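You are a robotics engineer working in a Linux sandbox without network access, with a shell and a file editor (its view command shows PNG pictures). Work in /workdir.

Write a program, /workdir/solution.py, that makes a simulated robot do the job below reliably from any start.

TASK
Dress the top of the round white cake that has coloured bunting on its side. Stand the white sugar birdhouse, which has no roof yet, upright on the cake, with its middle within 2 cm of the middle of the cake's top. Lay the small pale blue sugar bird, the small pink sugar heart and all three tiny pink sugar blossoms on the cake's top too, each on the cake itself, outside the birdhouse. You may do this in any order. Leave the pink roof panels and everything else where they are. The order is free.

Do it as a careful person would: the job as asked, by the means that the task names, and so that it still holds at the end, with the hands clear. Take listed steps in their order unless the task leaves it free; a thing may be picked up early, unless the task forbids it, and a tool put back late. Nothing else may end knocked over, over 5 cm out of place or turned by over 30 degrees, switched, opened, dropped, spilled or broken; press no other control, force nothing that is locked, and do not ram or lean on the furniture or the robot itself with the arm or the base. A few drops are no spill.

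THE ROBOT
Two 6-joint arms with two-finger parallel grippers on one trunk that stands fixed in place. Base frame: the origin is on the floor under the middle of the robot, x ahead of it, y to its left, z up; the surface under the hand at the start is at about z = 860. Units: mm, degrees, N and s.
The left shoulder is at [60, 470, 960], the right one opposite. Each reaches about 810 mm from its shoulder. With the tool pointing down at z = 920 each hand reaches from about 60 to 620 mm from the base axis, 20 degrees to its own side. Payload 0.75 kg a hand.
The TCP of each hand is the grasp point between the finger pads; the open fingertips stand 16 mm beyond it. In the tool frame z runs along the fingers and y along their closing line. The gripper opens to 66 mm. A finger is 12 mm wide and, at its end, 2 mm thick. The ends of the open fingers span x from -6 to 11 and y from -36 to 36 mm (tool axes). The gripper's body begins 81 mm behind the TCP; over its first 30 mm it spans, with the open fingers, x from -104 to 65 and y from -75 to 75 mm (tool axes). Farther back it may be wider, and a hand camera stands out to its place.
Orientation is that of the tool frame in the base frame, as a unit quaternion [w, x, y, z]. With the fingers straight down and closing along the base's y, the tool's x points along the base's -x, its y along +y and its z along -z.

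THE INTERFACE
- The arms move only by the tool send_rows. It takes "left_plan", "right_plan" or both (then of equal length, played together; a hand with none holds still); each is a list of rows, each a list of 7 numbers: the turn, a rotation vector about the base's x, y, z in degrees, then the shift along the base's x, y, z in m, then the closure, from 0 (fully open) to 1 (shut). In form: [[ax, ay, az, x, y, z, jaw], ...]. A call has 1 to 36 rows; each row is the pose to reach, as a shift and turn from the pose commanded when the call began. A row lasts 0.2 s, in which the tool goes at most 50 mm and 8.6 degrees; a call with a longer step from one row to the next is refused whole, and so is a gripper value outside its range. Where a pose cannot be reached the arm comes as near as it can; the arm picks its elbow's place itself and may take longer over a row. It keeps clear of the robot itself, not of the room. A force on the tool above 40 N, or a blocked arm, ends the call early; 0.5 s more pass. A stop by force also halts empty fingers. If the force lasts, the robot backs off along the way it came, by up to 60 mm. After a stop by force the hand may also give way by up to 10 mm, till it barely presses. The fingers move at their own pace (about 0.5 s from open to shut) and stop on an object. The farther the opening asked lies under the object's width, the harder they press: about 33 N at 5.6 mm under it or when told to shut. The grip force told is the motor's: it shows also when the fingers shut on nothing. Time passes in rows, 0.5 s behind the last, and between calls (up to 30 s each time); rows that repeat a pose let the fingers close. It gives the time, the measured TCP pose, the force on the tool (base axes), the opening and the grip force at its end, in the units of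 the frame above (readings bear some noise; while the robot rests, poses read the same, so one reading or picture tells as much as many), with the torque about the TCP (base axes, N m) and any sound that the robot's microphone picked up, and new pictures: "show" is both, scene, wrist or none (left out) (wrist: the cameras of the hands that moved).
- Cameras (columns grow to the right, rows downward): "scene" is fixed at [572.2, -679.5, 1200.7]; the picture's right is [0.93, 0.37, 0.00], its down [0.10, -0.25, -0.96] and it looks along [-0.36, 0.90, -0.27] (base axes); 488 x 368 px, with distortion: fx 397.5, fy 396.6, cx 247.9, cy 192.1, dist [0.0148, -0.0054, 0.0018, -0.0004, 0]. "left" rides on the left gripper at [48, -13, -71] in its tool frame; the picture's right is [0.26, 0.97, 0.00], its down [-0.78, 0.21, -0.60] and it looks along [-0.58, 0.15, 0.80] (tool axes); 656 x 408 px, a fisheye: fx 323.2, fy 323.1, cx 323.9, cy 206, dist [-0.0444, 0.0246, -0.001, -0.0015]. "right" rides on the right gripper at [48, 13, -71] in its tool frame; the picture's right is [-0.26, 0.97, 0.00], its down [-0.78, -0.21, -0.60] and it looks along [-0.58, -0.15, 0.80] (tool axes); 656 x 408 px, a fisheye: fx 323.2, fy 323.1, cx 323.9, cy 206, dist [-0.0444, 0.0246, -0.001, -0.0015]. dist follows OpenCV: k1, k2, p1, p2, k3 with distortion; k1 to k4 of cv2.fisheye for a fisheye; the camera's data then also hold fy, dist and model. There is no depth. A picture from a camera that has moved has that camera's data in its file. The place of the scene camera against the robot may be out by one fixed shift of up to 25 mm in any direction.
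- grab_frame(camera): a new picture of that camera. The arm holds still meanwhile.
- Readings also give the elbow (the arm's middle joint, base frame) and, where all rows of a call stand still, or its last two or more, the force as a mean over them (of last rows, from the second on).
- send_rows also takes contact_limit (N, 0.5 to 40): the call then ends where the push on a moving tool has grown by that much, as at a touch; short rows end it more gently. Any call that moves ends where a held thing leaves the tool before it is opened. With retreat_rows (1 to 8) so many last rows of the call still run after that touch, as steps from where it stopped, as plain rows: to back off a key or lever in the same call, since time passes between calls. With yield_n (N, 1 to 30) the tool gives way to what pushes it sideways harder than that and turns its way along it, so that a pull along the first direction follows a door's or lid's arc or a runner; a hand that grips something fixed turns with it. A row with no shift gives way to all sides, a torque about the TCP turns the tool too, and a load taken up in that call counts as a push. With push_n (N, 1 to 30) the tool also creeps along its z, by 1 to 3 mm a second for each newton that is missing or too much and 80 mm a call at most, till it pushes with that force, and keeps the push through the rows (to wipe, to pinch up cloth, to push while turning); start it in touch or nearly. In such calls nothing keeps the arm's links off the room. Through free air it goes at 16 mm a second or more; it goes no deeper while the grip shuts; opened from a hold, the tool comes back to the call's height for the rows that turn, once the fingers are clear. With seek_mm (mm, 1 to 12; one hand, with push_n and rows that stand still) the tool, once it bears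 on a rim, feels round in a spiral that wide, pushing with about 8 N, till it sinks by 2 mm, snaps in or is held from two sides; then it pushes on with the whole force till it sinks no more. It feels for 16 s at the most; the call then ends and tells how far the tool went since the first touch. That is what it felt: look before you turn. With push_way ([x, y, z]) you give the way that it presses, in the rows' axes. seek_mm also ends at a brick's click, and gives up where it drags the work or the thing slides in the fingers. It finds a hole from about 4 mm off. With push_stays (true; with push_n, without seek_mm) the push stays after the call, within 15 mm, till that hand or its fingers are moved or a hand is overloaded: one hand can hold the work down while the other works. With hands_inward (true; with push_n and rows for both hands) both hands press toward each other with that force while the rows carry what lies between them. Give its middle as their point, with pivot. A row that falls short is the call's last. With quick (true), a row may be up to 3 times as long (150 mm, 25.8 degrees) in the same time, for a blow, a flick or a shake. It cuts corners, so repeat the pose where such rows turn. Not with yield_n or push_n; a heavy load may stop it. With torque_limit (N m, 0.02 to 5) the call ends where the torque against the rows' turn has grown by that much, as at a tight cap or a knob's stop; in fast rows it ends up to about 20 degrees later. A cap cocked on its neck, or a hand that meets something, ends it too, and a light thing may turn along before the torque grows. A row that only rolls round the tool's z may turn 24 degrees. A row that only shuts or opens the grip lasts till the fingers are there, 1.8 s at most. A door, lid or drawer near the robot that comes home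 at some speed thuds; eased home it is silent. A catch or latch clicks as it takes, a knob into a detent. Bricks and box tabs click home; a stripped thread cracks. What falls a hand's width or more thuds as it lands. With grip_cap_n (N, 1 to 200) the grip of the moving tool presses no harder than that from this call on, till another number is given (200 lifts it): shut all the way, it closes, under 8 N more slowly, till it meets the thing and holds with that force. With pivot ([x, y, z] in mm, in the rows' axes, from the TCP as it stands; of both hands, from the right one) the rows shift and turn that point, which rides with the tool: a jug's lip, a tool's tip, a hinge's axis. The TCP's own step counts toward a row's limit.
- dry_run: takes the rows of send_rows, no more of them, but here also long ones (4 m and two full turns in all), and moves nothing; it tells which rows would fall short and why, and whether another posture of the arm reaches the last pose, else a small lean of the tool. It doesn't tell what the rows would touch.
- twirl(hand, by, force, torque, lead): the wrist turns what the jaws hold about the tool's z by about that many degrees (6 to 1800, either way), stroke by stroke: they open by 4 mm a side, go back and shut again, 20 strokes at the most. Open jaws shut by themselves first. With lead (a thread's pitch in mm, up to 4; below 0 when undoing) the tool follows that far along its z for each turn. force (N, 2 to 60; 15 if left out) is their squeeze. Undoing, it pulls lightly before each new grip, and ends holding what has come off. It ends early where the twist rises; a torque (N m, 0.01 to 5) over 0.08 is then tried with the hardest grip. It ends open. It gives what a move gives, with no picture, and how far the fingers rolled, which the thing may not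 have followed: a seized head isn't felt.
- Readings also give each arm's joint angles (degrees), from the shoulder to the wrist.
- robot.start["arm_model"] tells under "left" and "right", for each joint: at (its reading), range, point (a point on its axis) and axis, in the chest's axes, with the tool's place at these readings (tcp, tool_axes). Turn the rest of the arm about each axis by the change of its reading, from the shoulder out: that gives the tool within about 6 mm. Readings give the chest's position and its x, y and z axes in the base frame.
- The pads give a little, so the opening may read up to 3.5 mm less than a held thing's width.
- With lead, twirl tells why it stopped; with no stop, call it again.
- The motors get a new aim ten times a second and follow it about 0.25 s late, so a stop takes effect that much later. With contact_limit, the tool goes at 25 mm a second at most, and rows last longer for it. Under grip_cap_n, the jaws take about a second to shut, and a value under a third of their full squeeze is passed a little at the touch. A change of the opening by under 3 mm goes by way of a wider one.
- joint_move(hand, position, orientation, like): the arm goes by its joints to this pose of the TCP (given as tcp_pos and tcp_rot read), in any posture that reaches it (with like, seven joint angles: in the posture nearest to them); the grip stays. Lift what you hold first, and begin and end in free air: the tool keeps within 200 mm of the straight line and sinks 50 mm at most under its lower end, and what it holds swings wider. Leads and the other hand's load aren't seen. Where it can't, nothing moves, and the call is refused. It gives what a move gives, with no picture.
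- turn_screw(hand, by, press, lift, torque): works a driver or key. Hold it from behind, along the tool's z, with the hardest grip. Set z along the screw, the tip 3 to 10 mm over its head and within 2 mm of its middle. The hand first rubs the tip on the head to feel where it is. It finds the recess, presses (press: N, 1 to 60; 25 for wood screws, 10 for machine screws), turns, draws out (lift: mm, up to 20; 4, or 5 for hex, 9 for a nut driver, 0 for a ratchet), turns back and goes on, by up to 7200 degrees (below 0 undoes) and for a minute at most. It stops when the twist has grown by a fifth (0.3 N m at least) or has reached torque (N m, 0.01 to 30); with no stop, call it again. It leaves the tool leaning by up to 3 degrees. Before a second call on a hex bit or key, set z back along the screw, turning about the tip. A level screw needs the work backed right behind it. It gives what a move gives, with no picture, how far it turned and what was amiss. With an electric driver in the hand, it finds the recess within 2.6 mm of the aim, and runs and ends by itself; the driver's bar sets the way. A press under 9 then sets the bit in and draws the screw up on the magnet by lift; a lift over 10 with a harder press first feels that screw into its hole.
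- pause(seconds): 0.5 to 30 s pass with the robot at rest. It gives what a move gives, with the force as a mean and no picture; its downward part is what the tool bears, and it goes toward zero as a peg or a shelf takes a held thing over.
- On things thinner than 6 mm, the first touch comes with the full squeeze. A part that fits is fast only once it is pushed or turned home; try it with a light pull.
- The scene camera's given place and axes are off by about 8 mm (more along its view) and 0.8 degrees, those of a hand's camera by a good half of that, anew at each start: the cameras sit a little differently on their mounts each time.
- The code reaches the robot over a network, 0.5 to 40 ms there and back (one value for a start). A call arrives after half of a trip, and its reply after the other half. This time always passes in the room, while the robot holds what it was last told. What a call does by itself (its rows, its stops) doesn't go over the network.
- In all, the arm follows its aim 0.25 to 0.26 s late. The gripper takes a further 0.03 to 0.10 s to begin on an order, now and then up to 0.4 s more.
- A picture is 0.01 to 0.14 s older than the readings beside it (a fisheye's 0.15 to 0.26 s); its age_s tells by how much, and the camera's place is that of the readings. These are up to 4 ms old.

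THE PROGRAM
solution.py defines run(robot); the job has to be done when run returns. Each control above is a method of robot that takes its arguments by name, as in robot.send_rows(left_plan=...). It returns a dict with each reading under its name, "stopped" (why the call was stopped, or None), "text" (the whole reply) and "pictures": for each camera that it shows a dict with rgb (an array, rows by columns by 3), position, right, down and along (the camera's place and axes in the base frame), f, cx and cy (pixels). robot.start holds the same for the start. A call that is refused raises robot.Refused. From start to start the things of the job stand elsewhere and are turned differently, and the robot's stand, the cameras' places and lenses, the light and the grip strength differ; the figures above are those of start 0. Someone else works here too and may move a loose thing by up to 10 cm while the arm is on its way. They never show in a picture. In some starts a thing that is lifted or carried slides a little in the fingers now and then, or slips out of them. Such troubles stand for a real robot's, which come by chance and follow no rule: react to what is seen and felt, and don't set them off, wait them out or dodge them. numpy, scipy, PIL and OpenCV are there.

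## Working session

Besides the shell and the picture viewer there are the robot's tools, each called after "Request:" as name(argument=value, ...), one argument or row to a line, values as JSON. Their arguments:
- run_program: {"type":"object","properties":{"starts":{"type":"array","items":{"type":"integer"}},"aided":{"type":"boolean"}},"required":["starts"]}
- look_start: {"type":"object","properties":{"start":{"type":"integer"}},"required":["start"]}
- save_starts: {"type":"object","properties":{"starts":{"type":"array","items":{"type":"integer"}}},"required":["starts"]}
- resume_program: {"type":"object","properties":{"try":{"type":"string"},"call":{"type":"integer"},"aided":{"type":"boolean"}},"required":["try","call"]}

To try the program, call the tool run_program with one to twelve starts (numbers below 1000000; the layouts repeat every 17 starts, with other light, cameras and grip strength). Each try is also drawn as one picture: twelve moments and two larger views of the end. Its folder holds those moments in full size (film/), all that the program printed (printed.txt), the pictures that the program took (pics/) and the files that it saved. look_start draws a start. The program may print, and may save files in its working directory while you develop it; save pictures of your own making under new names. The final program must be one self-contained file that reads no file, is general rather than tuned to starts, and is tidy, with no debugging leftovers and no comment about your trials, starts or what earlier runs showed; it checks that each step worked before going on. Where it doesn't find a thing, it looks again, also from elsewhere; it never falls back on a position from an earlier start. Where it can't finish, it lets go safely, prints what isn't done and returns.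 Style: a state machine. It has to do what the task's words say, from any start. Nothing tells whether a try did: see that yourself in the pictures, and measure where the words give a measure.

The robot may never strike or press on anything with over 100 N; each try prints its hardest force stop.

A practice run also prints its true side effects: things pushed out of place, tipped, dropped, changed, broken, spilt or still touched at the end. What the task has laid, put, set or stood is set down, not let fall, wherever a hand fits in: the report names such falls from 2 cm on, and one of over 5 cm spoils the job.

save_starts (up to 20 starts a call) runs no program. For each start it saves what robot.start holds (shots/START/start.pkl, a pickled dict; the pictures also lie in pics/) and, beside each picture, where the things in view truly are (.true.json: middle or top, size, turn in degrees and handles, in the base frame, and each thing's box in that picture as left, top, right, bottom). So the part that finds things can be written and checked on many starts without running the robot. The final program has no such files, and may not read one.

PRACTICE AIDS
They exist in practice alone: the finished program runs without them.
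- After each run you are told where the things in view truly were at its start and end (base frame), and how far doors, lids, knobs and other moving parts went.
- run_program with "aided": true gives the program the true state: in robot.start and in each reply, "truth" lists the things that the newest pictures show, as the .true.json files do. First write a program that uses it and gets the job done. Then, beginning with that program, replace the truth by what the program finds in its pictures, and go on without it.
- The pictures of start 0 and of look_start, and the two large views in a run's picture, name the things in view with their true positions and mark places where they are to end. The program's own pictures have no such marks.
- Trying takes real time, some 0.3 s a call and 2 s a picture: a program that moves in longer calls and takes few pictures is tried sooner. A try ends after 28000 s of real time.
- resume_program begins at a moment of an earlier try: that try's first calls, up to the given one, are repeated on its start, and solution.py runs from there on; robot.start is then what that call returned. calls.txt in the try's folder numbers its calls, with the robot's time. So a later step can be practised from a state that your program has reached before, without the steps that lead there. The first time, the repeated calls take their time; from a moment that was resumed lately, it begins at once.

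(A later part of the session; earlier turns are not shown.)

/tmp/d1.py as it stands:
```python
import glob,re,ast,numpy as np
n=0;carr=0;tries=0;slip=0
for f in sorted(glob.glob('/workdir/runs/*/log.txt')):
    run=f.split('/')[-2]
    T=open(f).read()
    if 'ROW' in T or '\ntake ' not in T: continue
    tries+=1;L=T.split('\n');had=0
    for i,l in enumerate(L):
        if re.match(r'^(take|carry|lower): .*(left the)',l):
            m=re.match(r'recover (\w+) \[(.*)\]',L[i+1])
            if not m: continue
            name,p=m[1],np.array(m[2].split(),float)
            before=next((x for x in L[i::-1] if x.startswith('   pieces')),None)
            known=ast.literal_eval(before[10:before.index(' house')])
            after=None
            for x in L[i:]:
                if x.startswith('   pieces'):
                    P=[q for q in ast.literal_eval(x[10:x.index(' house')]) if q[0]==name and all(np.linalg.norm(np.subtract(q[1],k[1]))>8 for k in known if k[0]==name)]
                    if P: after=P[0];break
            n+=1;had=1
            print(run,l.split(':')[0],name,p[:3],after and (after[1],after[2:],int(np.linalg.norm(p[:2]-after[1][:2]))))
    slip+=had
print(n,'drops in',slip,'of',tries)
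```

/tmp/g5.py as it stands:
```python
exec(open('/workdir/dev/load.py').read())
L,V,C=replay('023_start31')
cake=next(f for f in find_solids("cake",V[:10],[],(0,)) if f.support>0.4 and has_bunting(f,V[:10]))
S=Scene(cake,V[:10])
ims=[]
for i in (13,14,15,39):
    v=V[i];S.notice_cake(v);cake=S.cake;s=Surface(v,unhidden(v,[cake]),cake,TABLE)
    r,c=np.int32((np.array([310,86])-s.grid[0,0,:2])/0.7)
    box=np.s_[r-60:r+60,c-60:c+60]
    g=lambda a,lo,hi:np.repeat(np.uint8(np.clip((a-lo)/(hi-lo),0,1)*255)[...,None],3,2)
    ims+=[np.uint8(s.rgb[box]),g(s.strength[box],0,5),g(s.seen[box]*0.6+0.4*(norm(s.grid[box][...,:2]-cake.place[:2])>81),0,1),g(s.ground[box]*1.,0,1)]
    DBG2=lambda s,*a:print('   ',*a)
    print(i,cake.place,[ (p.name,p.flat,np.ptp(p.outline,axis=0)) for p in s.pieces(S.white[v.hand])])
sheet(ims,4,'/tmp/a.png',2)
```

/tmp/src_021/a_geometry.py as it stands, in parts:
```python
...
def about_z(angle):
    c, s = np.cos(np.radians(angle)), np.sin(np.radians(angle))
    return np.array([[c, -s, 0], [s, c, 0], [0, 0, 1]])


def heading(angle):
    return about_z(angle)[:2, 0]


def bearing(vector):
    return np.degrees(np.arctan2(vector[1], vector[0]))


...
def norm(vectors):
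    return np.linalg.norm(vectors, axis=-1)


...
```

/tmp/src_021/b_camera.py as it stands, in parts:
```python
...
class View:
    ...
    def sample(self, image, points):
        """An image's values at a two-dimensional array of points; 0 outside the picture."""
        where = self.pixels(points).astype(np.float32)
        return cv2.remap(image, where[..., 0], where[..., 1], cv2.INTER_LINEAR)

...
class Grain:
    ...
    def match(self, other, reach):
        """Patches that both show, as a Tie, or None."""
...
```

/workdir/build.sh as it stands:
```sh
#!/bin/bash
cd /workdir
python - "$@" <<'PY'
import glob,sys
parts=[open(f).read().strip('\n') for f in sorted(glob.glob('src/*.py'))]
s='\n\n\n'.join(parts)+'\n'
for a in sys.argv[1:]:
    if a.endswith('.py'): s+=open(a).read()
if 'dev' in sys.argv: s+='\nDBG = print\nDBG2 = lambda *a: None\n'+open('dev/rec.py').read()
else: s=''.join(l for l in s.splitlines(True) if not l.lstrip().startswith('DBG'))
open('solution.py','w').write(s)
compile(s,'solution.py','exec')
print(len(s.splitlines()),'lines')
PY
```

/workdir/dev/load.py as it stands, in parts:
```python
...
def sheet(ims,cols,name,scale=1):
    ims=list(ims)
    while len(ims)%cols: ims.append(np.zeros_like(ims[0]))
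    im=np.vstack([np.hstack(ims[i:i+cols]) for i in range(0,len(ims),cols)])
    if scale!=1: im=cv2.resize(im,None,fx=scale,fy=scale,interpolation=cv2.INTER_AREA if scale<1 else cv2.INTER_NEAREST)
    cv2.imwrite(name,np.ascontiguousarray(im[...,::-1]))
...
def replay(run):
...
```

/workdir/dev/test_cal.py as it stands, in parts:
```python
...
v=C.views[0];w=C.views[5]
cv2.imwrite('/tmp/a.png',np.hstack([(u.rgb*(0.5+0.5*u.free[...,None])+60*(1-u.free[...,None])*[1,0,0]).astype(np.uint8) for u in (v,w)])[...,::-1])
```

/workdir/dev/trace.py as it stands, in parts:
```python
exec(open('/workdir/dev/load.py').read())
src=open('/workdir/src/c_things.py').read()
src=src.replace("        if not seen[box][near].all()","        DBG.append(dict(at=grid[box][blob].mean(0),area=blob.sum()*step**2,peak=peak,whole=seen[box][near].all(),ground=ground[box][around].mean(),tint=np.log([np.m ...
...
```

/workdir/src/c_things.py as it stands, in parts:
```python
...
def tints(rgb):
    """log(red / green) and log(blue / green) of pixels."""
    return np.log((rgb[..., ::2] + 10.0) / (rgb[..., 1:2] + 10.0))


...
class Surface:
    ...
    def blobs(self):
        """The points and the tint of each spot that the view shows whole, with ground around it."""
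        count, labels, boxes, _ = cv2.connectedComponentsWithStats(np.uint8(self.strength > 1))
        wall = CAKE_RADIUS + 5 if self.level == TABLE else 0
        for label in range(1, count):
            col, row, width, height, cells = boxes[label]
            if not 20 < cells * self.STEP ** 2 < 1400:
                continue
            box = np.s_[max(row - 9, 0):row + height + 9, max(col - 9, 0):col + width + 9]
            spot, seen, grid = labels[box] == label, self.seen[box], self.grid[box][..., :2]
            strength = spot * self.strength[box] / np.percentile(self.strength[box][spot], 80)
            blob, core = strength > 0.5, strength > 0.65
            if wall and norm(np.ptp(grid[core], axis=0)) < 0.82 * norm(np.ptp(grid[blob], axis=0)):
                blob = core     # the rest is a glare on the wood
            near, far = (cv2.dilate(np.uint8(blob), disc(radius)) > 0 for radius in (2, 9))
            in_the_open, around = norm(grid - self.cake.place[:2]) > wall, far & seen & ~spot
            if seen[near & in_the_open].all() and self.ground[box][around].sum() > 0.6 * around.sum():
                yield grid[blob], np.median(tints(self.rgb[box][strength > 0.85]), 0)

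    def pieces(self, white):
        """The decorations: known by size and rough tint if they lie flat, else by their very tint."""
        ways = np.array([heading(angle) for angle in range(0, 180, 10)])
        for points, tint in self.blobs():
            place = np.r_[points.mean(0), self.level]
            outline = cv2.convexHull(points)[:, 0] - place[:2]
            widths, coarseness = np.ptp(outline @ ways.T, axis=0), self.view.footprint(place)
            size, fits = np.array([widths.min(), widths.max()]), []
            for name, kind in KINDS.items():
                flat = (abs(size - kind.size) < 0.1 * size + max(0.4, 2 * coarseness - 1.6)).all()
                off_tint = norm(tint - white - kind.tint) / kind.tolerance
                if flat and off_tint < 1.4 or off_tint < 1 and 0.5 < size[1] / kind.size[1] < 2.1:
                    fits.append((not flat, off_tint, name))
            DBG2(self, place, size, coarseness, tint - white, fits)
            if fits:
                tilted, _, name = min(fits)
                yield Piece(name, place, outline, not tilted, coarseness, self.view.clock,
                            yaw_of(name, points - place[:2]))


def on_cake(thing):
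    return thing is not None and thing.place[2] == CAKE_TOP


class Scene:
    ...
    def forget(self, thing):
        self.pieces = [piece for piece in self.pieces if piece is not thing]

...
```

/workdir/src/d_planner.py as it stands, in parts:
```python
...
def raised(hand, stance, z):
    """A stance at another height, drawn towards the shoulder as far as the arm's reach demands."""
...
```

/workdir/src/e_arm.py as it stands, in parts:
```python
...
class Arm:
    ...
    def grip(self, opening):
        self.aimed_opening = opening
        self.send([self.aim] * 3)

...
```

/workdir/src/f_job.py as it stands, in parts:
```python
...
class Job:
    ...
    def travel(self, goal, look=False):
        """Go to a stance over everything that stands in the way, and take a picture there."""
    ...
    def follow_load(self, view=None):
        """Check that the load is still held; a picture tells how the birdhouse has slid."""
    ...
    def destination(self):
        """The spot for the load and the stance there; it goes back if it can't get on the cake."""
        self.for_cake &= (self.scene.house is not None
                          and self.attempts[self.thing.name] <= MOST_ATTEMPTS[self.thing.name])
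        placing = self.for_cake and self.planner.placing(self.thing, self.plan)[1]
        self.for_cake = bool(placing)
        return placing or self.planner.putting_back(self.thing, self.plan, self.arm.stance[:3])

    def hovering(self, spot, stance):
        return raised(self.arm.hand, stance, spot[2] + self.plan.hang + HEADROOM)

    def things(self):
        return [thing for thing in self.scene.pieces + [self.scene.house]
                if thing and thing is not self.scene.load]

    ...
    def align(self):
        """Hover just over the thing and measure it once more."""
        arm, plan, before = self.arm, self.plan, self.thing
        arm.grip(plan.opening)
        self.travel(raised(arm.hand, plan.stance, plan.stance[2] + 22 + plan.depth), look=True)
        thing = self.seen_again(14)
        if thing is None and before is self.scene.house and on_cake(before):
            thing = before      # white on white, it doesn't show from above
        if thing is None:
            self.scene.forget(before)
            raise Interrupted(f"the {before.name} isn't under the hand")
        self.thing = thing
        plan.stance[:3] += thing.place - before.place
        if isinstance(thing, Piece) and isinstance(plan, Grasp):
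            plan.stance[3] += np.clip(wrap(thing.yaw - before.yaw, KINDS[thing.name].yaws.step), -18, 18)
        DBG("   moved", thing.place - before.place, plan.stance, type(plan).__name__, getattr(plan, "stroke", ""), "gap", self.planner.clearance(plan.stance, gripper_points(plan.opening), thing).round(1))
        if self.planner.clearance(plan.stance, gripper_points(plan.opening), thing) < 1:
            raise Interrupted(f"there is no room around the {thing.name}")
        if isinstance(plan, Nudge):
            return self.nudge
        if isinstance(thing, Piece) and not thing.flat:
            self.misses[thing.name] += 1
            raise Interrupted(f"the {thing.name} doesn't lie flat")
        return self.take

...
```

```bash
cd /workdir; sed -i "s/                    known=.*//; s/^            known=ast/            if before is None: continue\n            known=ast/" /tmp/d1.py; python /tmp/d1.py | tail -n +10
```

```text
015_start14 take heart [520. 200. 872.] ([526.0, 177.0, 860.0], (1,), 23)
016_start13 carry blossom [ 307.  -33. 1055.] ([313.0, -29.0, 960.0], (1,), 7)
016_start2 carry heart [355.  43. 964.] ([355.0, 45.0, 960.0], (1,), 2)
016_start27 carry heart [461.  83. 964.] ([491.0, 44.0, 860.0], (1,), 49)
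016_start27 carry blossom [386. -12. 961.] ([320.0, -47.0, 960.0], (1,), 74)
016_start9 take heart [369. 180. 874.] ([407.0, 46.0, 960.0], (1,), 139)
020_start0 carry blossom [ 341.    8. 1068.] ([343.0, 6.0, 960.0], (1,), 2)
020_start13 carry blossom [ 306.   10. 1068.] ([318.0, -51.0, 960.0], (1,), 62)
020_start14 carry blossom [ 337.    8. 1068.] ([337.0, 2.0, 960.0], (1,), 6)
020_start5 carry blossom [ 338.    0. 1068.] ([333.0, -8.0, 960.0], (1,), 9)
020_start9 carry blossom [ 374.  -23. 1068.] ([419.0, 32.0, 960.0], (1,), 71)
021_start26 take heart [286. 199. 871.] ([437.0, -10.0, 960.0], (1,), 257)
021_start29 carry heart [468. 211. 974.] ([498.0, 190.0, 860.0], (1,), 36)
021_start31 carry bird [445.  67. 974.] ([449.0, 22.0, 860.0], (1,), 45)
021_start47 take heart [438. 104. 861.] ([435.0, 122.0, 860.0], (1,), 18)
021_start58 carry bird [383.  97. 973.] ([379.0, 108.0, 860.0], (1,), 11)
021_start58 take bird [378. 105. 871.] ([360.0, 39.0, 960.0], (1,), 68)
023_start19 carry blossom [356. -95. 968.] ([359.0, -100.0, 860.0], (1,), 5)
023_start29 lower heart [367.  45. 972.] ([372.0, 55.0, 960.0], (1,), 11)
023_start31 carry bird [457.  89. 977.] ([311.0, 86.0, 860.0], (1,), 146)
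023_start38 carry bird [422. 121. 972.] ([420.0, 128.0, 860.0], (1,), 7)
30 drops in 23 of 79
```

```bash
cd /workdir; python - <<'E'
def sub(f,a,b):
    s=open(f).read(); assert s.count(a)==1,(f,a,s.count(a)); open(f,'w').write(s.replace(a,b))
c='src/c_things.py'
sub(c,'''        """The points and the tint of each spot that the view shows whole, with ground around it."""''',
'''        """Each spot with ground around it: its points, its tint and the hidden share of its rim."""''')
sub(c,'''            in_the_open, around = norm(grid - self.cake.place[:2]) > wall, far & seen & ~spot
            if seen[near & in_the_open].all() and self.ground[box][around].sum() > 0.6 * around.sum():
                yield grid[blob], np.median(tints(self.rgb[box][strength > 0.85]), 0)
''','''            hidden, around = ~seen & (norm(grid - self.cake.place[:2]) > wall), far & seen & ~spot
            if self.ground[box][around].sum() > 0.6 * around.sum():
                yield (grid[blob], np.median(tints(self.rgb[box][strength > 0.85]), 0),
                       hidden[near & ~blob].mean())
''')
sub(c,'for points, tint in self.blobs():','for points, tint, hidden in self.blobs():')
sub(c,'''                if flat and off_tint < 1.4 or off_tint < 1 and 0.5 < size[1] / kind.size[1] < 2.1:
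''','''                if (flat and off_tint < 1.4 and hidden < 0.15
                        or off_tint < 1 and 0.5 < size[1] / kind.size[1] < 2.1 and not hidden):
''')
f='src/f_job.py'
sub(f,'''        if thing is None and before is self.scene.house and on_cake(before):
            thing = before      # white on white, it doesn't show from above
        if thing is None:
            self.scene.forget(before)
''','''        if thing is None and before in self.things():
            self.misses[before.name] += 1
            if isinstance(plan, Nudge) or isinstance(before, Solid) and on_cake(before):
                thing = before      # a nudge needs no nicety, and white on white doesn't show from above
        if thing is None:
            self.scene.forget(before)
''')
E
python /tmp/g5.py | grep -E '^[0-9]'; cat dev/exp_drop.py
```

```text
13 [342.84  -4.49 860.  ] [('bird', True, array([23.1, 30.8], dtype=float32))]
14 [342.45  -3.49 860.  ] [('bird', True, array([23.1, 31.5], dtype=float32)), ('heart', True, array([14. , 15.4], dtype=float32))]
15 [342.45  -3.49 860.  ] [('bird', True, array([23.8, 30.8], dtype=float32))]
39 [342.45  -3.49 860.  ] [('bird', True, array([23.1, 31.5], dtype=float32))]


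class Job(Job):
    phase = 0

    def finish(self):
        if self.phase == 0:
            self.phase = 1
            for piece in self.scene.pieces:
                if piece.name == "blossom" and self.planner.grasp(piece):
                    piece.fell = True
                    return self.choose
        return super().finish()

    def carry(self):
        if self.phase == 1 and self.thing.name == "blossom":
            self.phase = 2
            arm, house = self.arm, self.scene.house
            inside = int(self.robot.start["left_tcp_pos"][0] * 10) % 2
            other = min(self.scene.pieces, key=lambda p: norm(p.place - arm.stance[:3]))
            way = (other.place - house.place)[:2]
            target = house.place[:2] if inside else house.place[:2] + 37 * heading(bearing(way) + 22)
            print("EXP drop, inside:", inside, target)
            self.travel(raised(arm.hand, np.r_[target, 1068, arm.stance[3:]], 1068))
            arm.grip(20)
            arm.grip(0)
            self.follow_load()
        return super().carry()
```

```bash
cd /workdir; python - <<'E'
def sub(f,a,b):
    s=open(f).read(); assert s.count(a)==1,(f,a,s.count(a)); open(f,'w').write(s.replace(a,b))
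f='src/f_job.py'
sub(f,'''            if isinstance(plan, Nudge) or isinstance(before, Solid) and on_cake(before):
                thing = before      # a nudge needs no nicety, and white on white doesn't show from above
''','''            if on_cake(before) if isinstance(before, Solid) else isinstance(plan, Nudge) and before.flat:
                thing = before      # white on white doesn't show from above; a nudge needs no nicety
''')
E
cat > dev/exp_drop2.py <<'E'


class Job(Job):
    dropped = None

    def carry(self):
        if self.dropped is None:
            self.dropped = Counter()
            self.rng = np.random.default_rng(int(abs(self.robot.start["left_tcp_pos"][0] * 100 + self.robot.start["right_tcp_pos"][1] * 7)))
        name, arm = self.thing.name, self.arm
        if isinstance(self.thing, Piece) and self.dropped[name] < {"blossom": 2}.get(name, 1):
            self.dropped[name] += 1
            goal = self.hovering(*self.destination())
            way = bearing(arm.stance[:2] - self.scene.cake.place[:2]) + self.rng.uniform(-25, 25)
            target = self.scene.cake.place[:2] + self.rng.uniform(72, 92) * heading(way)
            print("EXP drop", name, target)
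            self.travel(raised(arm.hand, np.r_[target, goal[2:]], goal[2]))
            arm.grip(arm.opening + 8)
            arm.grip(0)
            self.follow_load()
        return super().carry()
E
./build.sh dev dev/exp_drop2.py
```

```text
1784 lines
```

Request:
run_program(
  starts=[0,1,2,3,7,9,14,15],
)

```text
start 0: the program ran to its end; ended at 643 s after 260 calls; force stops 0; side effects: sugar heart tipped; picture: runs/024_start0/film.png
truly, at the start (base frame, mm): sugar bird middle [503.0, 207.0, 862.0], turned 102.0 degrees; display cake top top [340.0, 0.0, 960.0], turned -90.0 degrees; sugar blossom middle [454.0, -238.0, 862.0], turned 72.0 degrees; sugar blossom middle [373.0, -131.0, 862.0], turned 65.0 degrees; sugar blossom middle [403.0, 236.0, 862.0], turned 31.0 degrees; sugar heart middle [427.0, 162.0, 861.0], turned -27.0 degrees; sugar birdhouse middle [329.0, -240.0, 905.0], turned 0.0 degrees; display cake middle [340.0, 0.0, 910.0], turned -90.0 degrees; kitchen scale tare button middle [524.0, 680.0, 879.0], slid to -0.0 (shut 0.0, open 2.0); dried paste offcut middle [541.0, 624.0, 862.0], turned -55.0 degrees; gum paste ball middle [600.0, 530.0, 884.0]; kitchen scale middle [610.0, 735.0, 869.0], turned -90.0 degrees
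truly, at the end (base frame, mm): sugar bird middle [289.0, 15.0, 962.0], turned 130.0 degrees; display cake top top [340.0, 0.0, 960.0], turned -90.0 degrees; sugar blossom middle [364.0, -42.0, 962.0], turned 111.0 degrees; sugar blossom middle [313.0, -40.0, 962.0], turned 22.0 degrees; sugar blossom middle [388.0, -10.0, 962.0], turned 49.0 degrees; sugar heart middle [314.0, 48.0, 961.0], turned 100.0 degrees; sugar birdhouse middle [345.0, 2.0, 1005.0], turned 55.0 degrees
truly, parts that move: kitchen scale tare button slides from 0 (shut) to 2 (open) mm: -0 at the start, -0 to -0 on the way, -0 at the end; plunger button slides from 0 (shut) to 5 (open) mm: -0 at the start, -0 to -0 on the way, -0 at the end; turntable plate turns from 0 (shut) to 360 (open) degrees: -0 at the start, -0 to -0 on the way, -0 at the end
The cake is dressed.

start 1: the program ran to its end; ended at 2126 s after 496 calls; force stops 0; side effects: sugar bird was dropped, not set down; sugar bird was let fall 10 cm into its place; picture: runs/024_start1/film.png
truly, at the start (base frame, mm): sugar bird middle [363.0, 326.0, 862.0], turned 58.0 degrees; display cake top top [340.0, 50.0, 960.0], turned -90.0 degrees; sugar blossom middle [235.0, -180.0, 862.0], turned 166.0 degrees; sugar blossom middle [296.0, -180.0, 862.0], turned -172.0 degrees; sugar blossom middle [409.0, 167.0, 862.0], turned 37.0 degrees; sugar heart middle [332.0, 160.0, 861.0], turned 104.0 degrees; sugar birdhouse middle [387.0, -236.0, 905.0], turned 0.0 degrees; display cake middle [340.0, 50.0, 910.0], turned -90.0 degrees; sugar roof panel middle [642.0, -103.0, 877.0], turned -84.0 degrees
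truly, at the end (base frame, mm): sugar bird middle [401.0, 160.0, 863.0], turned 169.0 degrees; display cake top top [340.0, 47.0, 960.0], turned -91.0 degrees; sugar blossom middle [302.0, 72.0, 962.0], turned 53.0 degrees; sugar blossom middle [366.0, 5.0, 962.0], turned -121.0 degrees; sugar blossom middle [412.0, 169.0, 862.0], turned 37.0 degrees; sugar heart middle [386.0, 31.0, 961.0], turned -98.0 degrees; sugar birdhouse middle [342.0, 50.0, 1005.0], turned 61.0 degrees
truly, parts that move: plunger button slides from 0 (shut) to 5 (open) mm: -0 at the start, -0 to -0 on the way, -0 at the end; turntable plate turns from 0 (shut) to 360 (open) degrees: -0 at the start, -0 to -0 on the way, -0 at the end
Not done, or not seen done: bird, blossom

start 2: the program ran to its end; ended at 1779 s after 503 calls; force stops 0; side effects: sugar heart tipped; sugar heart on the floor; sugar heart was dropped, not set down; picture: runs/024_start2/film.png
truly, at the start (base frame, mm): sugar bird middle [492.0, 254.0, 862.0], turned 4.0 degrees; display cake top top [340.0, 0.0, 960.0], turned -90.0 degrees; sugar blossom middle [428.0, -231.0, 862.0], turned -125.0 degrees; sugar blossom middle [255.0, -219.0, 862.0], turned 166.0 degrees; sugar blossom middle [345.0, 295.0, 862.0], turned 173.0 degrees; sugar heart middle [258.0, 172.0, 861.0], turned 99.0 degrees; sugar birdhouse middle [477.0, -70.0, 905.0], turned 0.0 degrees; display cake middle [340.0, 0.0, 910.0], turned -90.0 degrees; sugar perch middle [602.0, 245.0, 880.0], turned -90.0 degrees
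truly, at the end (base frame, mm): sugar bird middle [306.0, 31.0, 962.0], turned 33.0 degrees; display cake top top [341.0, 0.0, 960.0], turned -90.0 degrees; sugar blossom middle [314.0, -42.0, 962.0], turned -64.0 degrees; sugar birdhouse middle [339.0, 0.0, 1005.0], turned 60.0 degrees
truly, parts that move: plunger button slides from 0 (shut) to 5 (open) mm: -0 at the start, -0 to -0 on the way, -0 at the end; turntable plate turns from 0 (shut) to 360 (open) degrees: -0 at the start, -0 to -0 on the way, -0 at the end; kitchen scale tare button slides from 0 (shut) to 2 (open) mm: -0 at the start, -0 to -0 on the way, -0 at the end
Not done, or not seen done: heart

start 3: the program ran to its end; ended at 1108 s after 341 calls; force stops 0; side effects: sugar heart tipped; blossom was dropped, not set down; blossom was dropped, not set down; sugar blossom was let fall 9 cm into its place; sugar blossom was let fall 9 cm into its place; picture: runs/024_start3/film.png
truly, at the start (base frame, mm): sugar bird middle [465.0, 319.0, 862.0], turned 65.0 degrees; display cake top top [340.0, 50.0, 960.0], turned -90.0 degrees; sugar blossom middle [386.0, -229.0, 862.0], turned 106.0 degrees; sugar blossom middle [462.0, -161.0, 862.0], turned -64.0 degrees; sugar blossom middle [457.0, 284.0, 862.0], turned 14.0 degrees; sugar heart middle [346.0, 281.0, 861.0], turned -48.0 degrees; sugar birdhouse middle [374.0, -83.0, 905.0], turned 0.0 degrees; display cake middle [340.0, 50.0, 910.0], turned -90.0 degrees; drying pad middle [635.0, 245.0, 869.0], turned -94.0 degrees; sugar roof panel middle [642.0, -103.0, 877.0], turned -84.0 degrees
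truly, at the end (base frame, mm): sugar bird middle [290.0, 65.0, 962.0], turned -136.0 degrees; display cake top top [339.0, 50.0, 960.0], turned -90.0 degrees; sugar blossom middle [364.0, 7.0, 962.0], turned 132.0 degrees; sugar heart middle [391.0, 52.0, 961.0], turned 5.0 degrees; sugar birdhouse middle [340.0, 50.0, 1005.0], turned -121.0 degrees
truly, parts that move: plunger button slides from 0 (shut) to 5 (open) mm: -0 at the start, -0 to -0 on the way, -0 at the end; turntable plate turns from 0 (shut) to 360 (open) degrees: -0 at the start, -0 to -0 on the way, -0 at the end
Not done, or not seen done: blossom

start 7: the program ran to its end; ended at 1676 s after 600 calls; force stops 0; side effects: sugar heart was dropped, not set down; blossom was dropped, not set down; sugar blossom was let fall 11 cm into its place; picture: runs/024_start7/film.png
truly, at the start (base frame, mm): sugar bird middle [423.0, 130.0, 862.0], turned -25.0 degrees; display cake top top [340.0, 0.0, 960.0], turned -90.0 degrees; sugar blossom middle [243.0, -71.0, 862.0], turned -93.0 degrees; sugar blossom middle [480.0, 241.0, 862.0], turned -19.0 degrees; sugar heart middle [259.0, 153.0, 861.0], turned -173.0 degrees; sugar birdhouse middle [459.0, -151.0, 905.0], turned 0.0 degrees; display cake middle [340.0, 0.0, 910.0], turned -90.0 degrees; sugar perch middle [602.0, 245.0, 880.0], turned -90.0 degrees; drying pad middle [635.0, 195.0, 869.0], turned -94.0 degrees; sugar disc middle [660.0, 197.0, 876.0], turned -90.0 degrees
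truly, at the end (base frame, mm): sugar bird middle [293.0, 25.0, 962.0], turned -154.0 degrees; display cake top top [340.0, -1.0, 960.0], turned -90.0 degrees; sugar blossom middle [311.0, -76.0, 862.0], turned -75.0 degrees; sugar blossom middle [317.0, -45.0, 962.0], turned -135.0 degrees; sugar blossom middle [372.0, -38.0, 962.0], turned -27.0 degrees; sugar heart middle [415.0, 37.0, 861.0], turned 159.0 degrees; sugar birdhouse middle [340.0, 0.0, 1005.0], turned 61.0 degrees
truly, parts that move: plunger button slides from 0 (shut) to 5 (open) mm: -0 at the start, -0 to -0 on the way, -0 at the end; turntable plate turns from 0 (shut) to 360 (open) degrees: -0 at the start, -0 to -0 on the way, -0 at the end
Not done, or not seen done: heart, blossom

start 9: the program ran to its end; ended at 1091 s after 292 calls; force stops 0; side effects: sugar bird was dropped, not set down; sugar heart was dropped, not set down; sugar bird was let fall 8 cm into its place; sugar heart was let fall 10 cm into its place; picture: runs/024_start9/film.png
truly, at the start (base frame, mm): sugar bird middle [438.0, 194.0, 862.0], turned 88.0 degrees; display cake top top [390.0, 0.0, 960.0], turned -90.0 degrees; sugar blossom middle [402.0, -278.0, 862.0], turned -72.0 degrees; sugar blossom middle [505.0, 139.0, 862.0], turned -20.0 degrees; sugar heart middle [376.0, 179.0, 861.0], turned -33.0 degrees; sugar birdhouse middle [547.0, -99.0, 905.0], turned 0.0 degrees; display cake middle [390.0, 0.0, 910.0], turned -90.0 degrees
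truly, at the end (base frame, mm): sugar bird middle [439.0, 68.0, 872.0], turned 168.0 degrees; display cake top top [390.0, 0.0, 960.0], turned -90.0 degrees; sugar blossom middle [342.0, 11.0, 962.0], turned 167.0 degrees; sugar heart middle [436.0, 75.0, 861.0], turned 63.0 degrees; sugar birdhouse middle [383.0, 1.0, 1005.0], turned 49.0 degrees
truly, parts that move: turntable plate turns from 0 (shut) to 360 (open) degrees: -0 at the start, -0 to -0 on the way, -0 at the end; plunger button slides from 0 (shut) to 5 (open) mm: -0 at the start, -0 to -0 on the way, -0 at the end; kitchen scale tare button slides from 0 (shut) to 2 (open) mm: -0 at the start, -0 to -0 on the way, -0 at the end
Not done, or not seen done: bird, heart

start 14: the program ran to its end; ended at 2182 s after 626 calls; force stops 0; side effects: sugar heart tipped; blossom was dropped, not set down; sugar heart was dropped, not set down; blossom was dropped, not set down; sugar blossom was let fall 9 cm into its place; sugar blossom was let fall 10 cm into its place; picture: runs/024_start14/film.png
truly, at the start (base frame, mm): sugar bird middle [507.0, 89.0, 862.0], turned -56.0 degrees; display cake top top [340.0, 0.0, 960.0], turned -90.0 degrees; sugar blossom middle [290.0, 287.0, 862.0], turned -159.0 degrees; sugar heart middle [518.0, 207.0, 861.0], turned 90.0 degrees; sugar birdhouse middle [475.0, -194.0, 905.0], turned 0.0 degrees; display cake middle [340.0, 0.0, 910.0], turned -90.0 degrees; kitchen scale tare button middle [524.0, 680.0, 879.0], slid to -0.0 (shut 0.0, open 2.0); dried paste offcut middle [541.0, 624.0, 862.0], turned -55.0 degrees; gum paste ball middle [600.0, 530.0, 884.0]; kitchen scale middle [610.0, 735.0, 869.0], turned -90.0 degrees
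truly, at the end (base frame, mm): sugar bird middle [305.0, 33.0, 962.0], turned 3.0 degrees; display cake top top [340.0, 1.0, 960.0], turned -90.0 degrees; sugar blossom middle [285.0, 1.0, 962.0], turned 165.0 degrees; sugar blossom middle [313.0, 94.0, 862.0], turned -159.0 degrees; sugar heart middle [325.0, 95.0, 867.0], turned 152.0 degrees; sugar birdhouse middle [339.0, 3.0, 1005.0], turned 36.0 degrees
truly, parts that move: kitchen scale tare button slides from 0 (shut) to 2 (open) mm: -0 at the start, -0 to -0 on the way, -0 at the end; plunger button slides from 0 (shut) to 5 (open) mm: -0 at the start, -0 to -0 on the way, -0 at the end; turntable plate turns from 0 (shut) to 360 (open) degrees: -0 at the start, -0 to -0 on the way, -0 at the end
Not done, or not seen done: heart, blossom

start 15: the program ran to its end; ended at 730 s after 305 calls; force stops 0; side effects: sugar bird was dropped, not set down; sugar bird was let fall 10 cm into its place; picture: runs/024_start15/film.png
truly, at the start (base frame, mm): sugar bird middle [371.0, 112.0, 862.0], turned 34.0 degrees; display cake top top [340.0, 0.0, 960.0], turned -90.0 degrees; sugar blossom middle [339.0, -292.0, 862.0], turned -123.0 degrees; sugar blossom middle [400.0, -252.0, 862.0], turned -149.0 degrees; sugar blossom middle [477.0, 128.0, 862.0], turned -152.0 degrees; sugar heart middle [403.0, 150.0, 861.0], turned 62.0 degrees; sugar birdhouse middle [451.0, -305.0, 905.0], turned 0.0 degrees; display cake middle [340.0, 0.0, 910.0], turned -90.0 degrees
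truly, at the end (base frame, mm): sugar bird middle [485.0, 122.0, 866.0], turned -148.0 degrees; display cake top top [339.0, 0.0, 960.0], turned -90.0 degrees; sugar blossom middle [314.0, -43.0, 962.0], turned -64.0 degrees; sugar heart middle [295.0, 9.0, 961.0], turned 140.0 degrees; sugar birdhouse middle [337.0, 5.0, 1005.0], turned 61.0 degrees
truly, parts that move: plunger button slides from 0 (shut) to 5 (open) mm: -0 at the start, -0 to -0 on the way, -0 at the end; turntable plate turns from 0 (shut) to 360 (open) degrees: -0 at the start, -0 to -0 on the way, -0 at the end
Not done, or not seen done: bird
```

```bash
cd /workdir; cat > /tmp/s.sh <<'E'
grep -E '^[a-z_]+: |^EXP|^(nudge|give_up|take|search) |hard to|   lay|^Not|^The|   pieces' runs/$1/log.txt | python3 -c "
import sys,re,ast
out=[];last=None
for l in sys.stdin:
    l=l.rstrip()
    if l.startswith('   pieces'):
        P=ast.literal_eval(l[10:l.index(' house')]);s='{'+' '.join('%s%s(%d,%d)'%(p[0][:2],'' if p[2] else '!',*p[1][:2]) for p in sorted(P) if p[1][2]<900 or not p[2])+'}'
        k=re.sub(r'\d\b','',s)
        if k!=last: out.append(s)
        last=k
    elif l.startswith('search'): out.append('s')
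    elif l.startswith('   lay'): out.append('LAY')
    elif l.startswith('carry: st'): out.append('lost')
    elif ': ' in l: out.append('<'+l.split(': ',1)[1][:34].replace('the ','')+'>')
    else: out.append(re.sub(r'\.\d*| +(?= )','',l).replace('[ ','['))
print(' '.join(out).replace('s s s s','ssss'))
"
E
chmod +x /tmp/s.sh; for s in 7 3; do /tmp/s.sh 024_start$s; echo; done
```

```text
{bi(420,126) bl(240,-72) bl(433,-109) bl(481,237) he(260,150)} take bird [419 126 882 -70 15] EXP drop bird [392 50] <bird has left fingers> {bi!(429,52) bl(240,-72) bl(433,-109) bl(481,237) he(260,150)} <heart isn't under hand> {bi!(429,52) bl(240,-72) bl(433,-109) bl(481,237) he(336,175)} take heart [336 174 882 -32 0] EXP drop heart [351 77] <heart has left fingers> {bi!(429,52) bl(240,-72) bl(433,-109) bl(481,237) he!(352,79)} take blossom [481 236 882 -20 0] EXP drop blossom [388 57] <blossom has left fingers> {bi!(429,52) bl(240,-72) bl(433,-109) he!(352,80)} take blossom [241 -73 882 51 15] EXP drop blossom [275 -55] <blossom has left fingers> {bi!(429,52) bl(274,-58) bl(433,-110) he!(352,80)} <there is no room around bird> {bi!(428,42) bl(274,-58) bl(397,59) bl(433,-110) he!(352,80)} nudge bird [410 52 882 -100 38] {bi(445,61) bl(274,-58) bl(397,59) bl(433,-110) he!(353,80)} nudge bird [424 70 882 -120 21] {bi(468,46) bl(274,-58) bl(399,60) bl(433,-110) he!(353,80)} nudge bird [445 55 882 -110 26] {bi(492,37) bl(274,-58) bl(399,60) bl(433,-110) he!(354,79)} nudge bird [467 41 882 -100 31] {bi(515,47) bl(274,-58) bl(399,60) bl(433,-110) he!(355,81)} take bird [511 51 882 5 21] LAY {bl(274,-58) bl(399,60) bl(433,-110) he!(355,81)} <heart isn't under hand> {bl(274,-58) bl(399,60) bl(433,-110)} nudge blossom [390 71 882 -130 26] {bl(274,-58) bl(418,43) bl(433,-110) he!(355,81)} take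 blossom [417 41 882 -143 31] LAY {bl(274,-58) bl(433,-110) he!(355,80)} <heart isn't under hand> {bl(274,-58) bl(433,-110)} nudge blossom [260 -50 882 40 26] {bl!(288,-73) bl(433,-110)} nudge blossom [275 -66 882 50 26] {bl!(307,-83) bl(433,-110)} <blossom isn't under hand> {bl(434,-112)} take birdhouse [454 -155 973 -1 8] LAY take blossom [436 -108 882 116 8] LAY {bl!(309,-80)} <blossom isn't under hand> {} s {bl!(308,-80)} <blossom isn't under hand> {} s {bl!(308,-81)} <blossom isn't under hand> {} s s {bl!(308,-81)} nudge blossom [292 -81 882 60 26] {} s s {bl!(308,-81)} <blossom isn't under hand> {} s {bl!(308,-81)} nudge blossom [291 -81 882 60 26] {} s s {bl!(308,-81)} nudge blossom [292 -81 882 60 26] nudge blossom [292 -81 882 60 26] <blossom isn't under hand> {} s {bl!(308,-80)} <blossom isn't under hand> {} s {bl!(308,-81)} <blossom isn't under hand> {} s s {bl!(308,-81)} <blossom isn't under hand> {} s {bl!(308,-81)} ssss ssss ssss {bl!(308,-81) he!(352,80)} <heart isn't under hand> {bl!(308,-81)} s s {bl!(308,-81) he!(354,80)} nudge heart [337 88 882 -100 26] {bl!(308,-81) he!(373,75)} <heart isn't under hand> {bl!(308,-81)} s {bl!(308,-81) he!(375,73)} nudge heart [360 83 882 -110 26] {bl!(308,-81) he(393,64)} nudge heart [380 74 882 -120 26] {bl!(308,-81) he(408,48)} nudge heart [401 61 882 -140 26] {bl!(308,-81) he!(416,34)} take birdhouse [467 -242 973 30 8] LAY <heart, blossom>

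{bi(471,317) bl(392,-231) bl(463,284) bl(468,-162) he(353,282)} take bird [472 315 882 22 0] EXP drop bird [386 121] <bird has left fingers> {bi(393,144) bl(392,-231) bl(463,283) bl(468,-162) he(353,282)} take bird [393 142 882 -106 21] LAY {bl(392,-231) bl(463,283) bl(468,-162) he(353,282)} take heart [352 282 882 -6 0] EXP drop heart [371 126] <heart has left fingers> {bl(392,-231) bl(460,283) bl(468,-162) he!(325,188)} take blossom [463 283 882 -23 0] EXP drop blossom [379 127] <blossom has left fingers> {bl(378,129) bl(392,-231) bl(468,-162) he!(324,188)} take blossom [469 -161 882 79 15] EXP drop blossom [400 -2] <blossom has left fingers> {bl(378,129) bl(392,-231) bl(438,-3) he!(324,188)} take blossom [391 -231 882 34 15] LAY {bl(378,129) bl(438,-4) he!(324,188)} nudge heart [321 177 882 -20 31] {bl(378,129) bl(438,-4) he(332,215)} take heart [333 215 882 -62 8] LAY {bl(376,130) bl(438,-4)} nudge blossom [364 135 882 -110 31] {bl(403,121) bl(438,-4)} take blossom [402 120 882 -145 26] LAY {bl(438,-4)} take birdhouse [369 -96 973 181 26] LAY take blossom [439 -1 882 110 31] <fingers missed blossom> {bl(431,48)} take birdhouse [435 -151 973 121 21] LAY ssss {bl(430,50)} ssss ssss ssss ssss ssss ssss ssss s s s <blossom>
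```

```bash
cd /workdir; cat > /tmp/g6.py <<'E'
# close-ups of each piece in the verify picture after it was laid
exec(open('/workdir/dev/load.py').read())
import re
ims=[]
for run in sys.argv[1:]:
    L,V,C=replay(run);row=[]
    log=open(f'/workdir/runs/{run}/log.txt').read().split('\n')
    for k,l in enumerate(log):
        m=re.match(r'verify (bird|heart|blossom) \[(.*)\]',l)
        if m:
            i=int(next(x for x in log[k:] if '[pic' in x).split()[1]);st=np.array(m[2].split(),float)
            g=np.mgrid[-18:18:0.2,-18:18:0.2].transpose(1,2,0)
            pts=np.r_[st[:2],963]+np.dstack([-g[...,0],-g[...,1],0*g[...,0]])@about_z(st[3]).T
            im=np.uint8(V[i].sample(V[i].rgb,pts)).copy();cv2.putText(im,f'{run[4:]}/{i}',(3,15),0,0.5,(0,0,0),1);row.append(im)
    ims+=row
sheet(ims,8,'/tmp/a.png',1)
E
python /tmp/g6.py 024_start{0,1,2,3,7,9,14,15}
```

```text
(no output)
```

View /tmp/a.png

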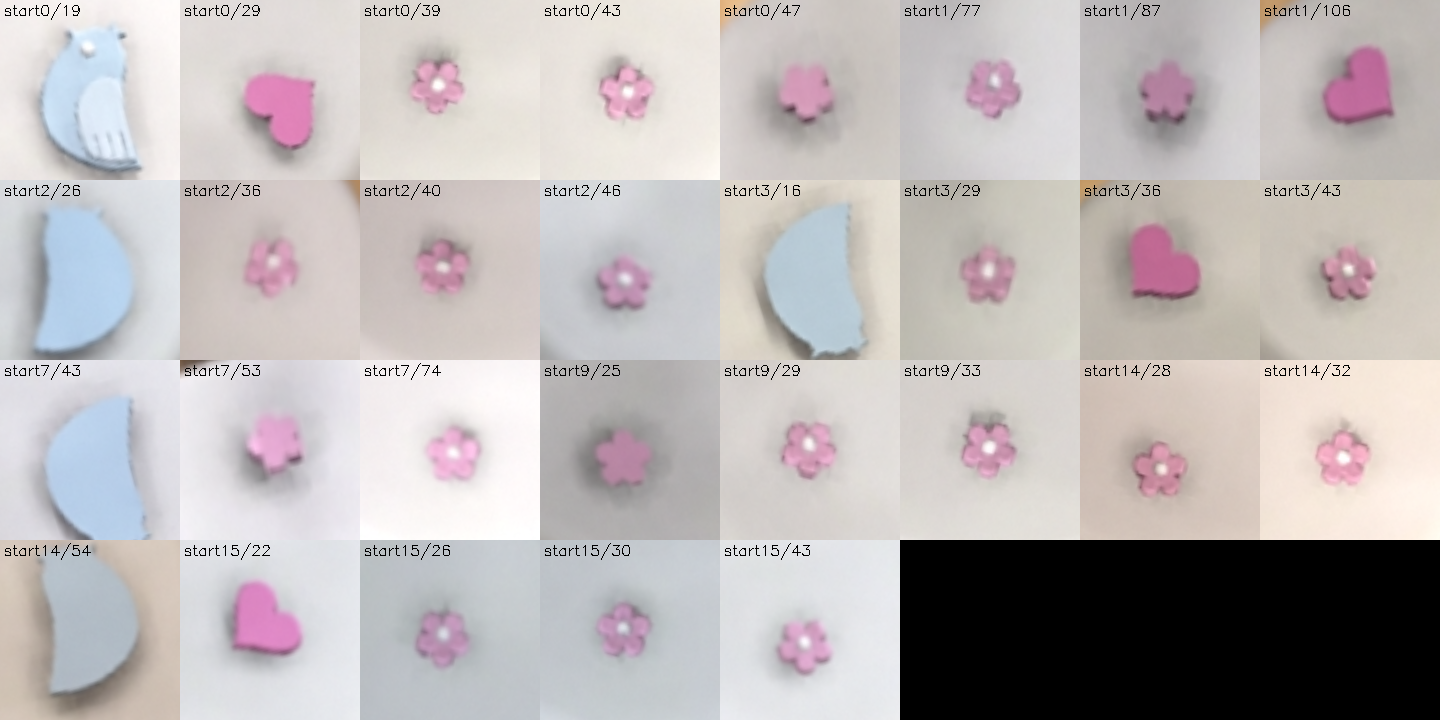

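```bash
cd /workdir; for s in 1 15 9 14 2; do /tmp/s.sh 024_start$s | sed -E 's/ bl\([0-9]+,-[0-9]{3}\)//g' | cut -c1-2300; echo; done
```

```text
{bi(367,325) bl(414,167) he(336,160)} take bird [370 323 882 14 0] EXP drop bird [378 125] <bird has left fingers> {bl(243,-180) bl(416,167) he(336,160)} take heart [337 160 882 -120 21] EXP drop heart [365 132] <heart has left fingers> {bi!(414,164) bl(416,167)} take blossom [242 -181 882 60 8] EXP drop blossom [309 -29] <blossom has left fingers> {bi!(414,164) bl!(315,-27) bl(416,167)} take blossom [303 -180 882 5 15] EXP drop blossom [331 -33] <blossom has left fingers> {bi!(414,164) bl!(315,-27) bl(330,-35) bl(416,167)} nudge blossom [346 -41 882 100 26] {bi!(414,164) bl!(314,-28) bl(328,-37) bl(416,167)} nudge blossom [344 -40 882 100 26] {bi!(414,164) bl!(314,-28) bl(416,167)} nudge blossom [337 -38 882 80 26] {bi!(414,164) bl!(306,-29) bl(416,167)} <blossom isn't under hand> {bi!(414,164) bl(416,167)} s {bi!(414,164) bl!(307,-27) bl(416,167)} <blossom isn't under hand> {bi!(414,164) bl(416,167)} s {bi!(414,164) bl!(307,-26) bl(416,167)} <blossom isn't under hand> {bi!(414,164) bl(416,167)} s {bi!(414,164) bl!(307,-26) bl(416,167)} <blossom isn't under hand> {bi!(414,164) bl(416,167)} s {bi!(414,164) bl!(306,-26) bl(416,167)} <blossom isn't under hand> {bi!(414,164) bl(416,167)} s {bi!(414,164) bl!(307,-26) bl(416,167)} <blossom isn't under hand> {bi!(414,164) bl(416,167)} s {bi!(414,164) bl!(307,-27) bl(416,167)} <blossom isn't under hand> {bi!(414,164) bl(416,167)} s {bi!(414,164) bl!(306,-26) bl(416,167)} <blossom isn't under hand> {bi!(414,164) bl(416,167)} s {bi!(414,164) bl!(307,-26) bl(416,167)} <blossom isn't under hand> {bi!(414,164) bl(416,167)} s {bi!(414,164) bl!(306,-26) bl(416,167)} <blossom isn't under hand>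 {bi!(414,164) bl(416,167)} s {bi!(414,164) bl!(307,-26) bl(416,167)} nudge blossom [321 -34 882 90 26] {bi!(414,164) bl(283,-34) bl!(304,-23) bl(416,167)} take blossom [283 -31 882 53 15] LAY {bi!(414,164) bl!(304,-21) bl(416,167)} nudge blossom [289 -17 882 50 26] {bi!(414,164) bl(321,-33) bl(416,167)} nudge blossom [335 -39 882 80 26] {bi!(414,164) bl(301,-29) bl(416,167)} take blossom [302 -27 882 52 26] LAY {bi!(414,164) bl(416,167)} s s {bi!(414,164) bl(416,167) he!(364,133)} nudge heart [384 129 882 -110 26] {bi!(414,164) bl(416,167) he!(349,133)} nudge heart [332 136 882 -90 26] {bi!(414,164) bl(416,167) he(373,129)} nudge heart

{bi(373,109) bl(481,128) he(405,149)} take heart [407 151 882 17 0] EXP drop heart [390 60] <heart has left fingers> {bi(373,109) bl(479,128) he(404,62)} take blossom [481 127 882 -45 0] EXP drop blossom [416 42] <blossom has left fingers> {bi(374,110) bl(406,84) he(405,62)} take blossom [407 83 882 -103 21] EXP drop blossom [403 67] <blossom has left fingers> {bi(375,109) he(405,62)} take heart [406 62 882 -130 21] LAY {bi(375,109) bl!(440,94)} take blossom [403 -253 882 -40 15] LAY {bi(375,109) bl!(440,94)} take blossom [343 -293 882 22 0] LAY {bi(375,109) bl!(440,94)} nudge bird [350 109 882 -90 15] {bi(399,110) bl!(438,91)} take bird [398 110 882 -165 26] EXP drop bird [394 58] <bird has left fingers> {bl!(435,91)} nudge blossom [428 77 882 -90 31] {bi!(489,119) bl(444,82)} take blossom [445 80 882 -119 8] LAY {bi!(489,119)} <bird isn't under hand> {bi!(489,122)} <bird isn't under hand> <bird isn't under hand> <bird isn't under hand> <bird isn't under hand> <bird isn't under hand> <bird isn't under hand> <bird isn't under hand> take birdhouse [454 -306 973 -1 15] LAY <bird>

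{bi(435,192) bl(499,140) he(370,180)} take bird [436 191 882 45 8] EXP drop bird [409 75] <bird has left fingers> {bi!(434,69) bl(497,138) he(370,180)} take heart [371 181 882 11 0] EXP drop heart [406 77] <heart has left fingers> {bi!(434,69) bl(498,139)} take blossom [499 139 882 -21 8] EXP drop blossom [447 37 ] <blossom has left fingers> {bi!(434,69) bl(465,63) he(415,87)} take blossom [466 64 882 -95 31] EXP drop blossom [454 42] <blossom has left fingers> {bi!(434,69) bl(561,66) he(416,89)} take blossom [558 68 882 -29 21] LAY {bi!(434,69) he(416,89)} take blossom [468 -139 882 59 15] LAY {bi!(434,69) he(416,89)} take blossom [404 -278 882 37 8] LAY {bi!(434,69) he(416,89)} nudge heart [397 88 882 -70 31] {bi!(434,69) he(429,89)} take heart [428 86 882 -71 38] <stopped in row 1 (left hand): > <heart can't be taken as it is> {bi!(437,63) he(427,77)} take birdhouse [548 -98 973 0 26] LAY s {bi!(437,63) he(430,77)} s {bi!(437,63) he(429,77)} ssss ssss ssss ssss ssss ssss ssss ssss s <bird, heart>

{bi(507,84) bl(295,282) he(521,201)} take bird [507 83 882 -100 15] <stopped in row 4 (left hand): > take bird [505 84 882 -101 15] <stopped in row 4 (left hand): > take heart [523 198 882 -46 0] EXP drop heart [388 64] <heart has left fingers> {bi(503,84) bl(295,282)} take blossom [296 282 882 -52 0] EXP drop blossom [321 71] <blossom has left fingers> {bi(503,84)} take blossom [395 -111 882 84 15] EXP drop blossom [394 -64] <blossom has left fingers> {bi(503,84)} take blossom [463 -322 882 11 0] LAY {bi(503,84) bl(414,-95)} take blossom [415 -92 882 138 8] LAY {bi(503,84)} nudge bird [521 101 882 -50 15] {bi(488,68)} take bird [489 67 882 -99 15] <stopped in row 4 (left hand): > {bi(490,68) he!(322,90)} take bird [488 67 882 -102 15] EXP drop bird [396 44] <bird has left fingers>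 {he!(322,90)} <heart isn't under hand> {bi(395,85)} nudge bird [375 85 882 -90 26] {bi(423,81) he!(322,88)} nudge bird [406 95 882 -130 8] {bi(440,60) he!(322,88)} take bird [438 59 882 -88 38] LAY {he!(322,88)} <heart isn't under hand> {} ssss {he!(322,91)} <heart isn't under hand> {} s s {he!(322,90)} <heart isn't under hand> {} ssss {he!(322,91)} <heart isn't under hand> {} s s {he!(322,90)} <heart isn't under hand> {} s s {he!(322,90)} <heart isn't under hand> {} s s {he!(322,90)} <heart isn't under hand> {} s s {he!(322,90)} <there is no room around heart> ssss ssss ssss ssss ssss ssss ssss ssss s s take birdhouse [474 -200 973 -1 8] LAY ssss ssss ssss ssss ssss ssss ssss ssss s s take birdhouse [407 -208 973 29 15] LAY ssss ssss ssss ssss ssss ssss ssss ssss s s take birdhouse [407 -208 973 29 15] LAY ssss ssss ssss ssss ssss ssss ssss ssss s s s <heart, blossom>

{bi(494,256) bl(349,298) he(261,173)} take bird [494 254 882 -40 0] EXP drop bird [397 52 ] <bird has left fingers> {bi(422,78) bl(349,298) he(261,173)} take bird [422 77 882 -125 15] lost {bl(263,-222) bl(349,298) he(261,173)} take heart [262 171 882 -34 0] EXP drop heart [288 54 ] <heart has left fingers> {bi(369,128) bl(347,297)} <bird isn't under hand> {bi(282,168) bl(347,297)} take bird [281 166 882 -108 0] LAY {bl(263,-222) bl(347,297)} take blossom [350 297 882 -41 8] EXP drop blossom [344 78] <blossom has left fingers> {bl(263,-222)} take blossom [263 -220 882 56 0] EXP drop blossom [291 -67] <blossom has left fingers> {bl(289,-71)} take blossom [289 -70 882 52 21] LAY {bl(435,-230)} take blossom [436 -230 882 20 0] LAY {} s s {bl(227,224)} take blossom [230 226 882 -39 8] LAY {} ssss ssss ssss ssss ssss ssss ssss ssss s s take birdhouse [476 -75 973 0 15] LAY ssss ssss ssss ssss ssss ssss ssss ssss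 s s take birdhouse [376 -178 973 29 15] LAY ssss ssss ssss ssss ssss ssss ssss ssss s s take birdhouse [378 -180 973 29 15] LAY ssss ssss ssss ssss ssss ssss ssss ssss s s s <heart>
```

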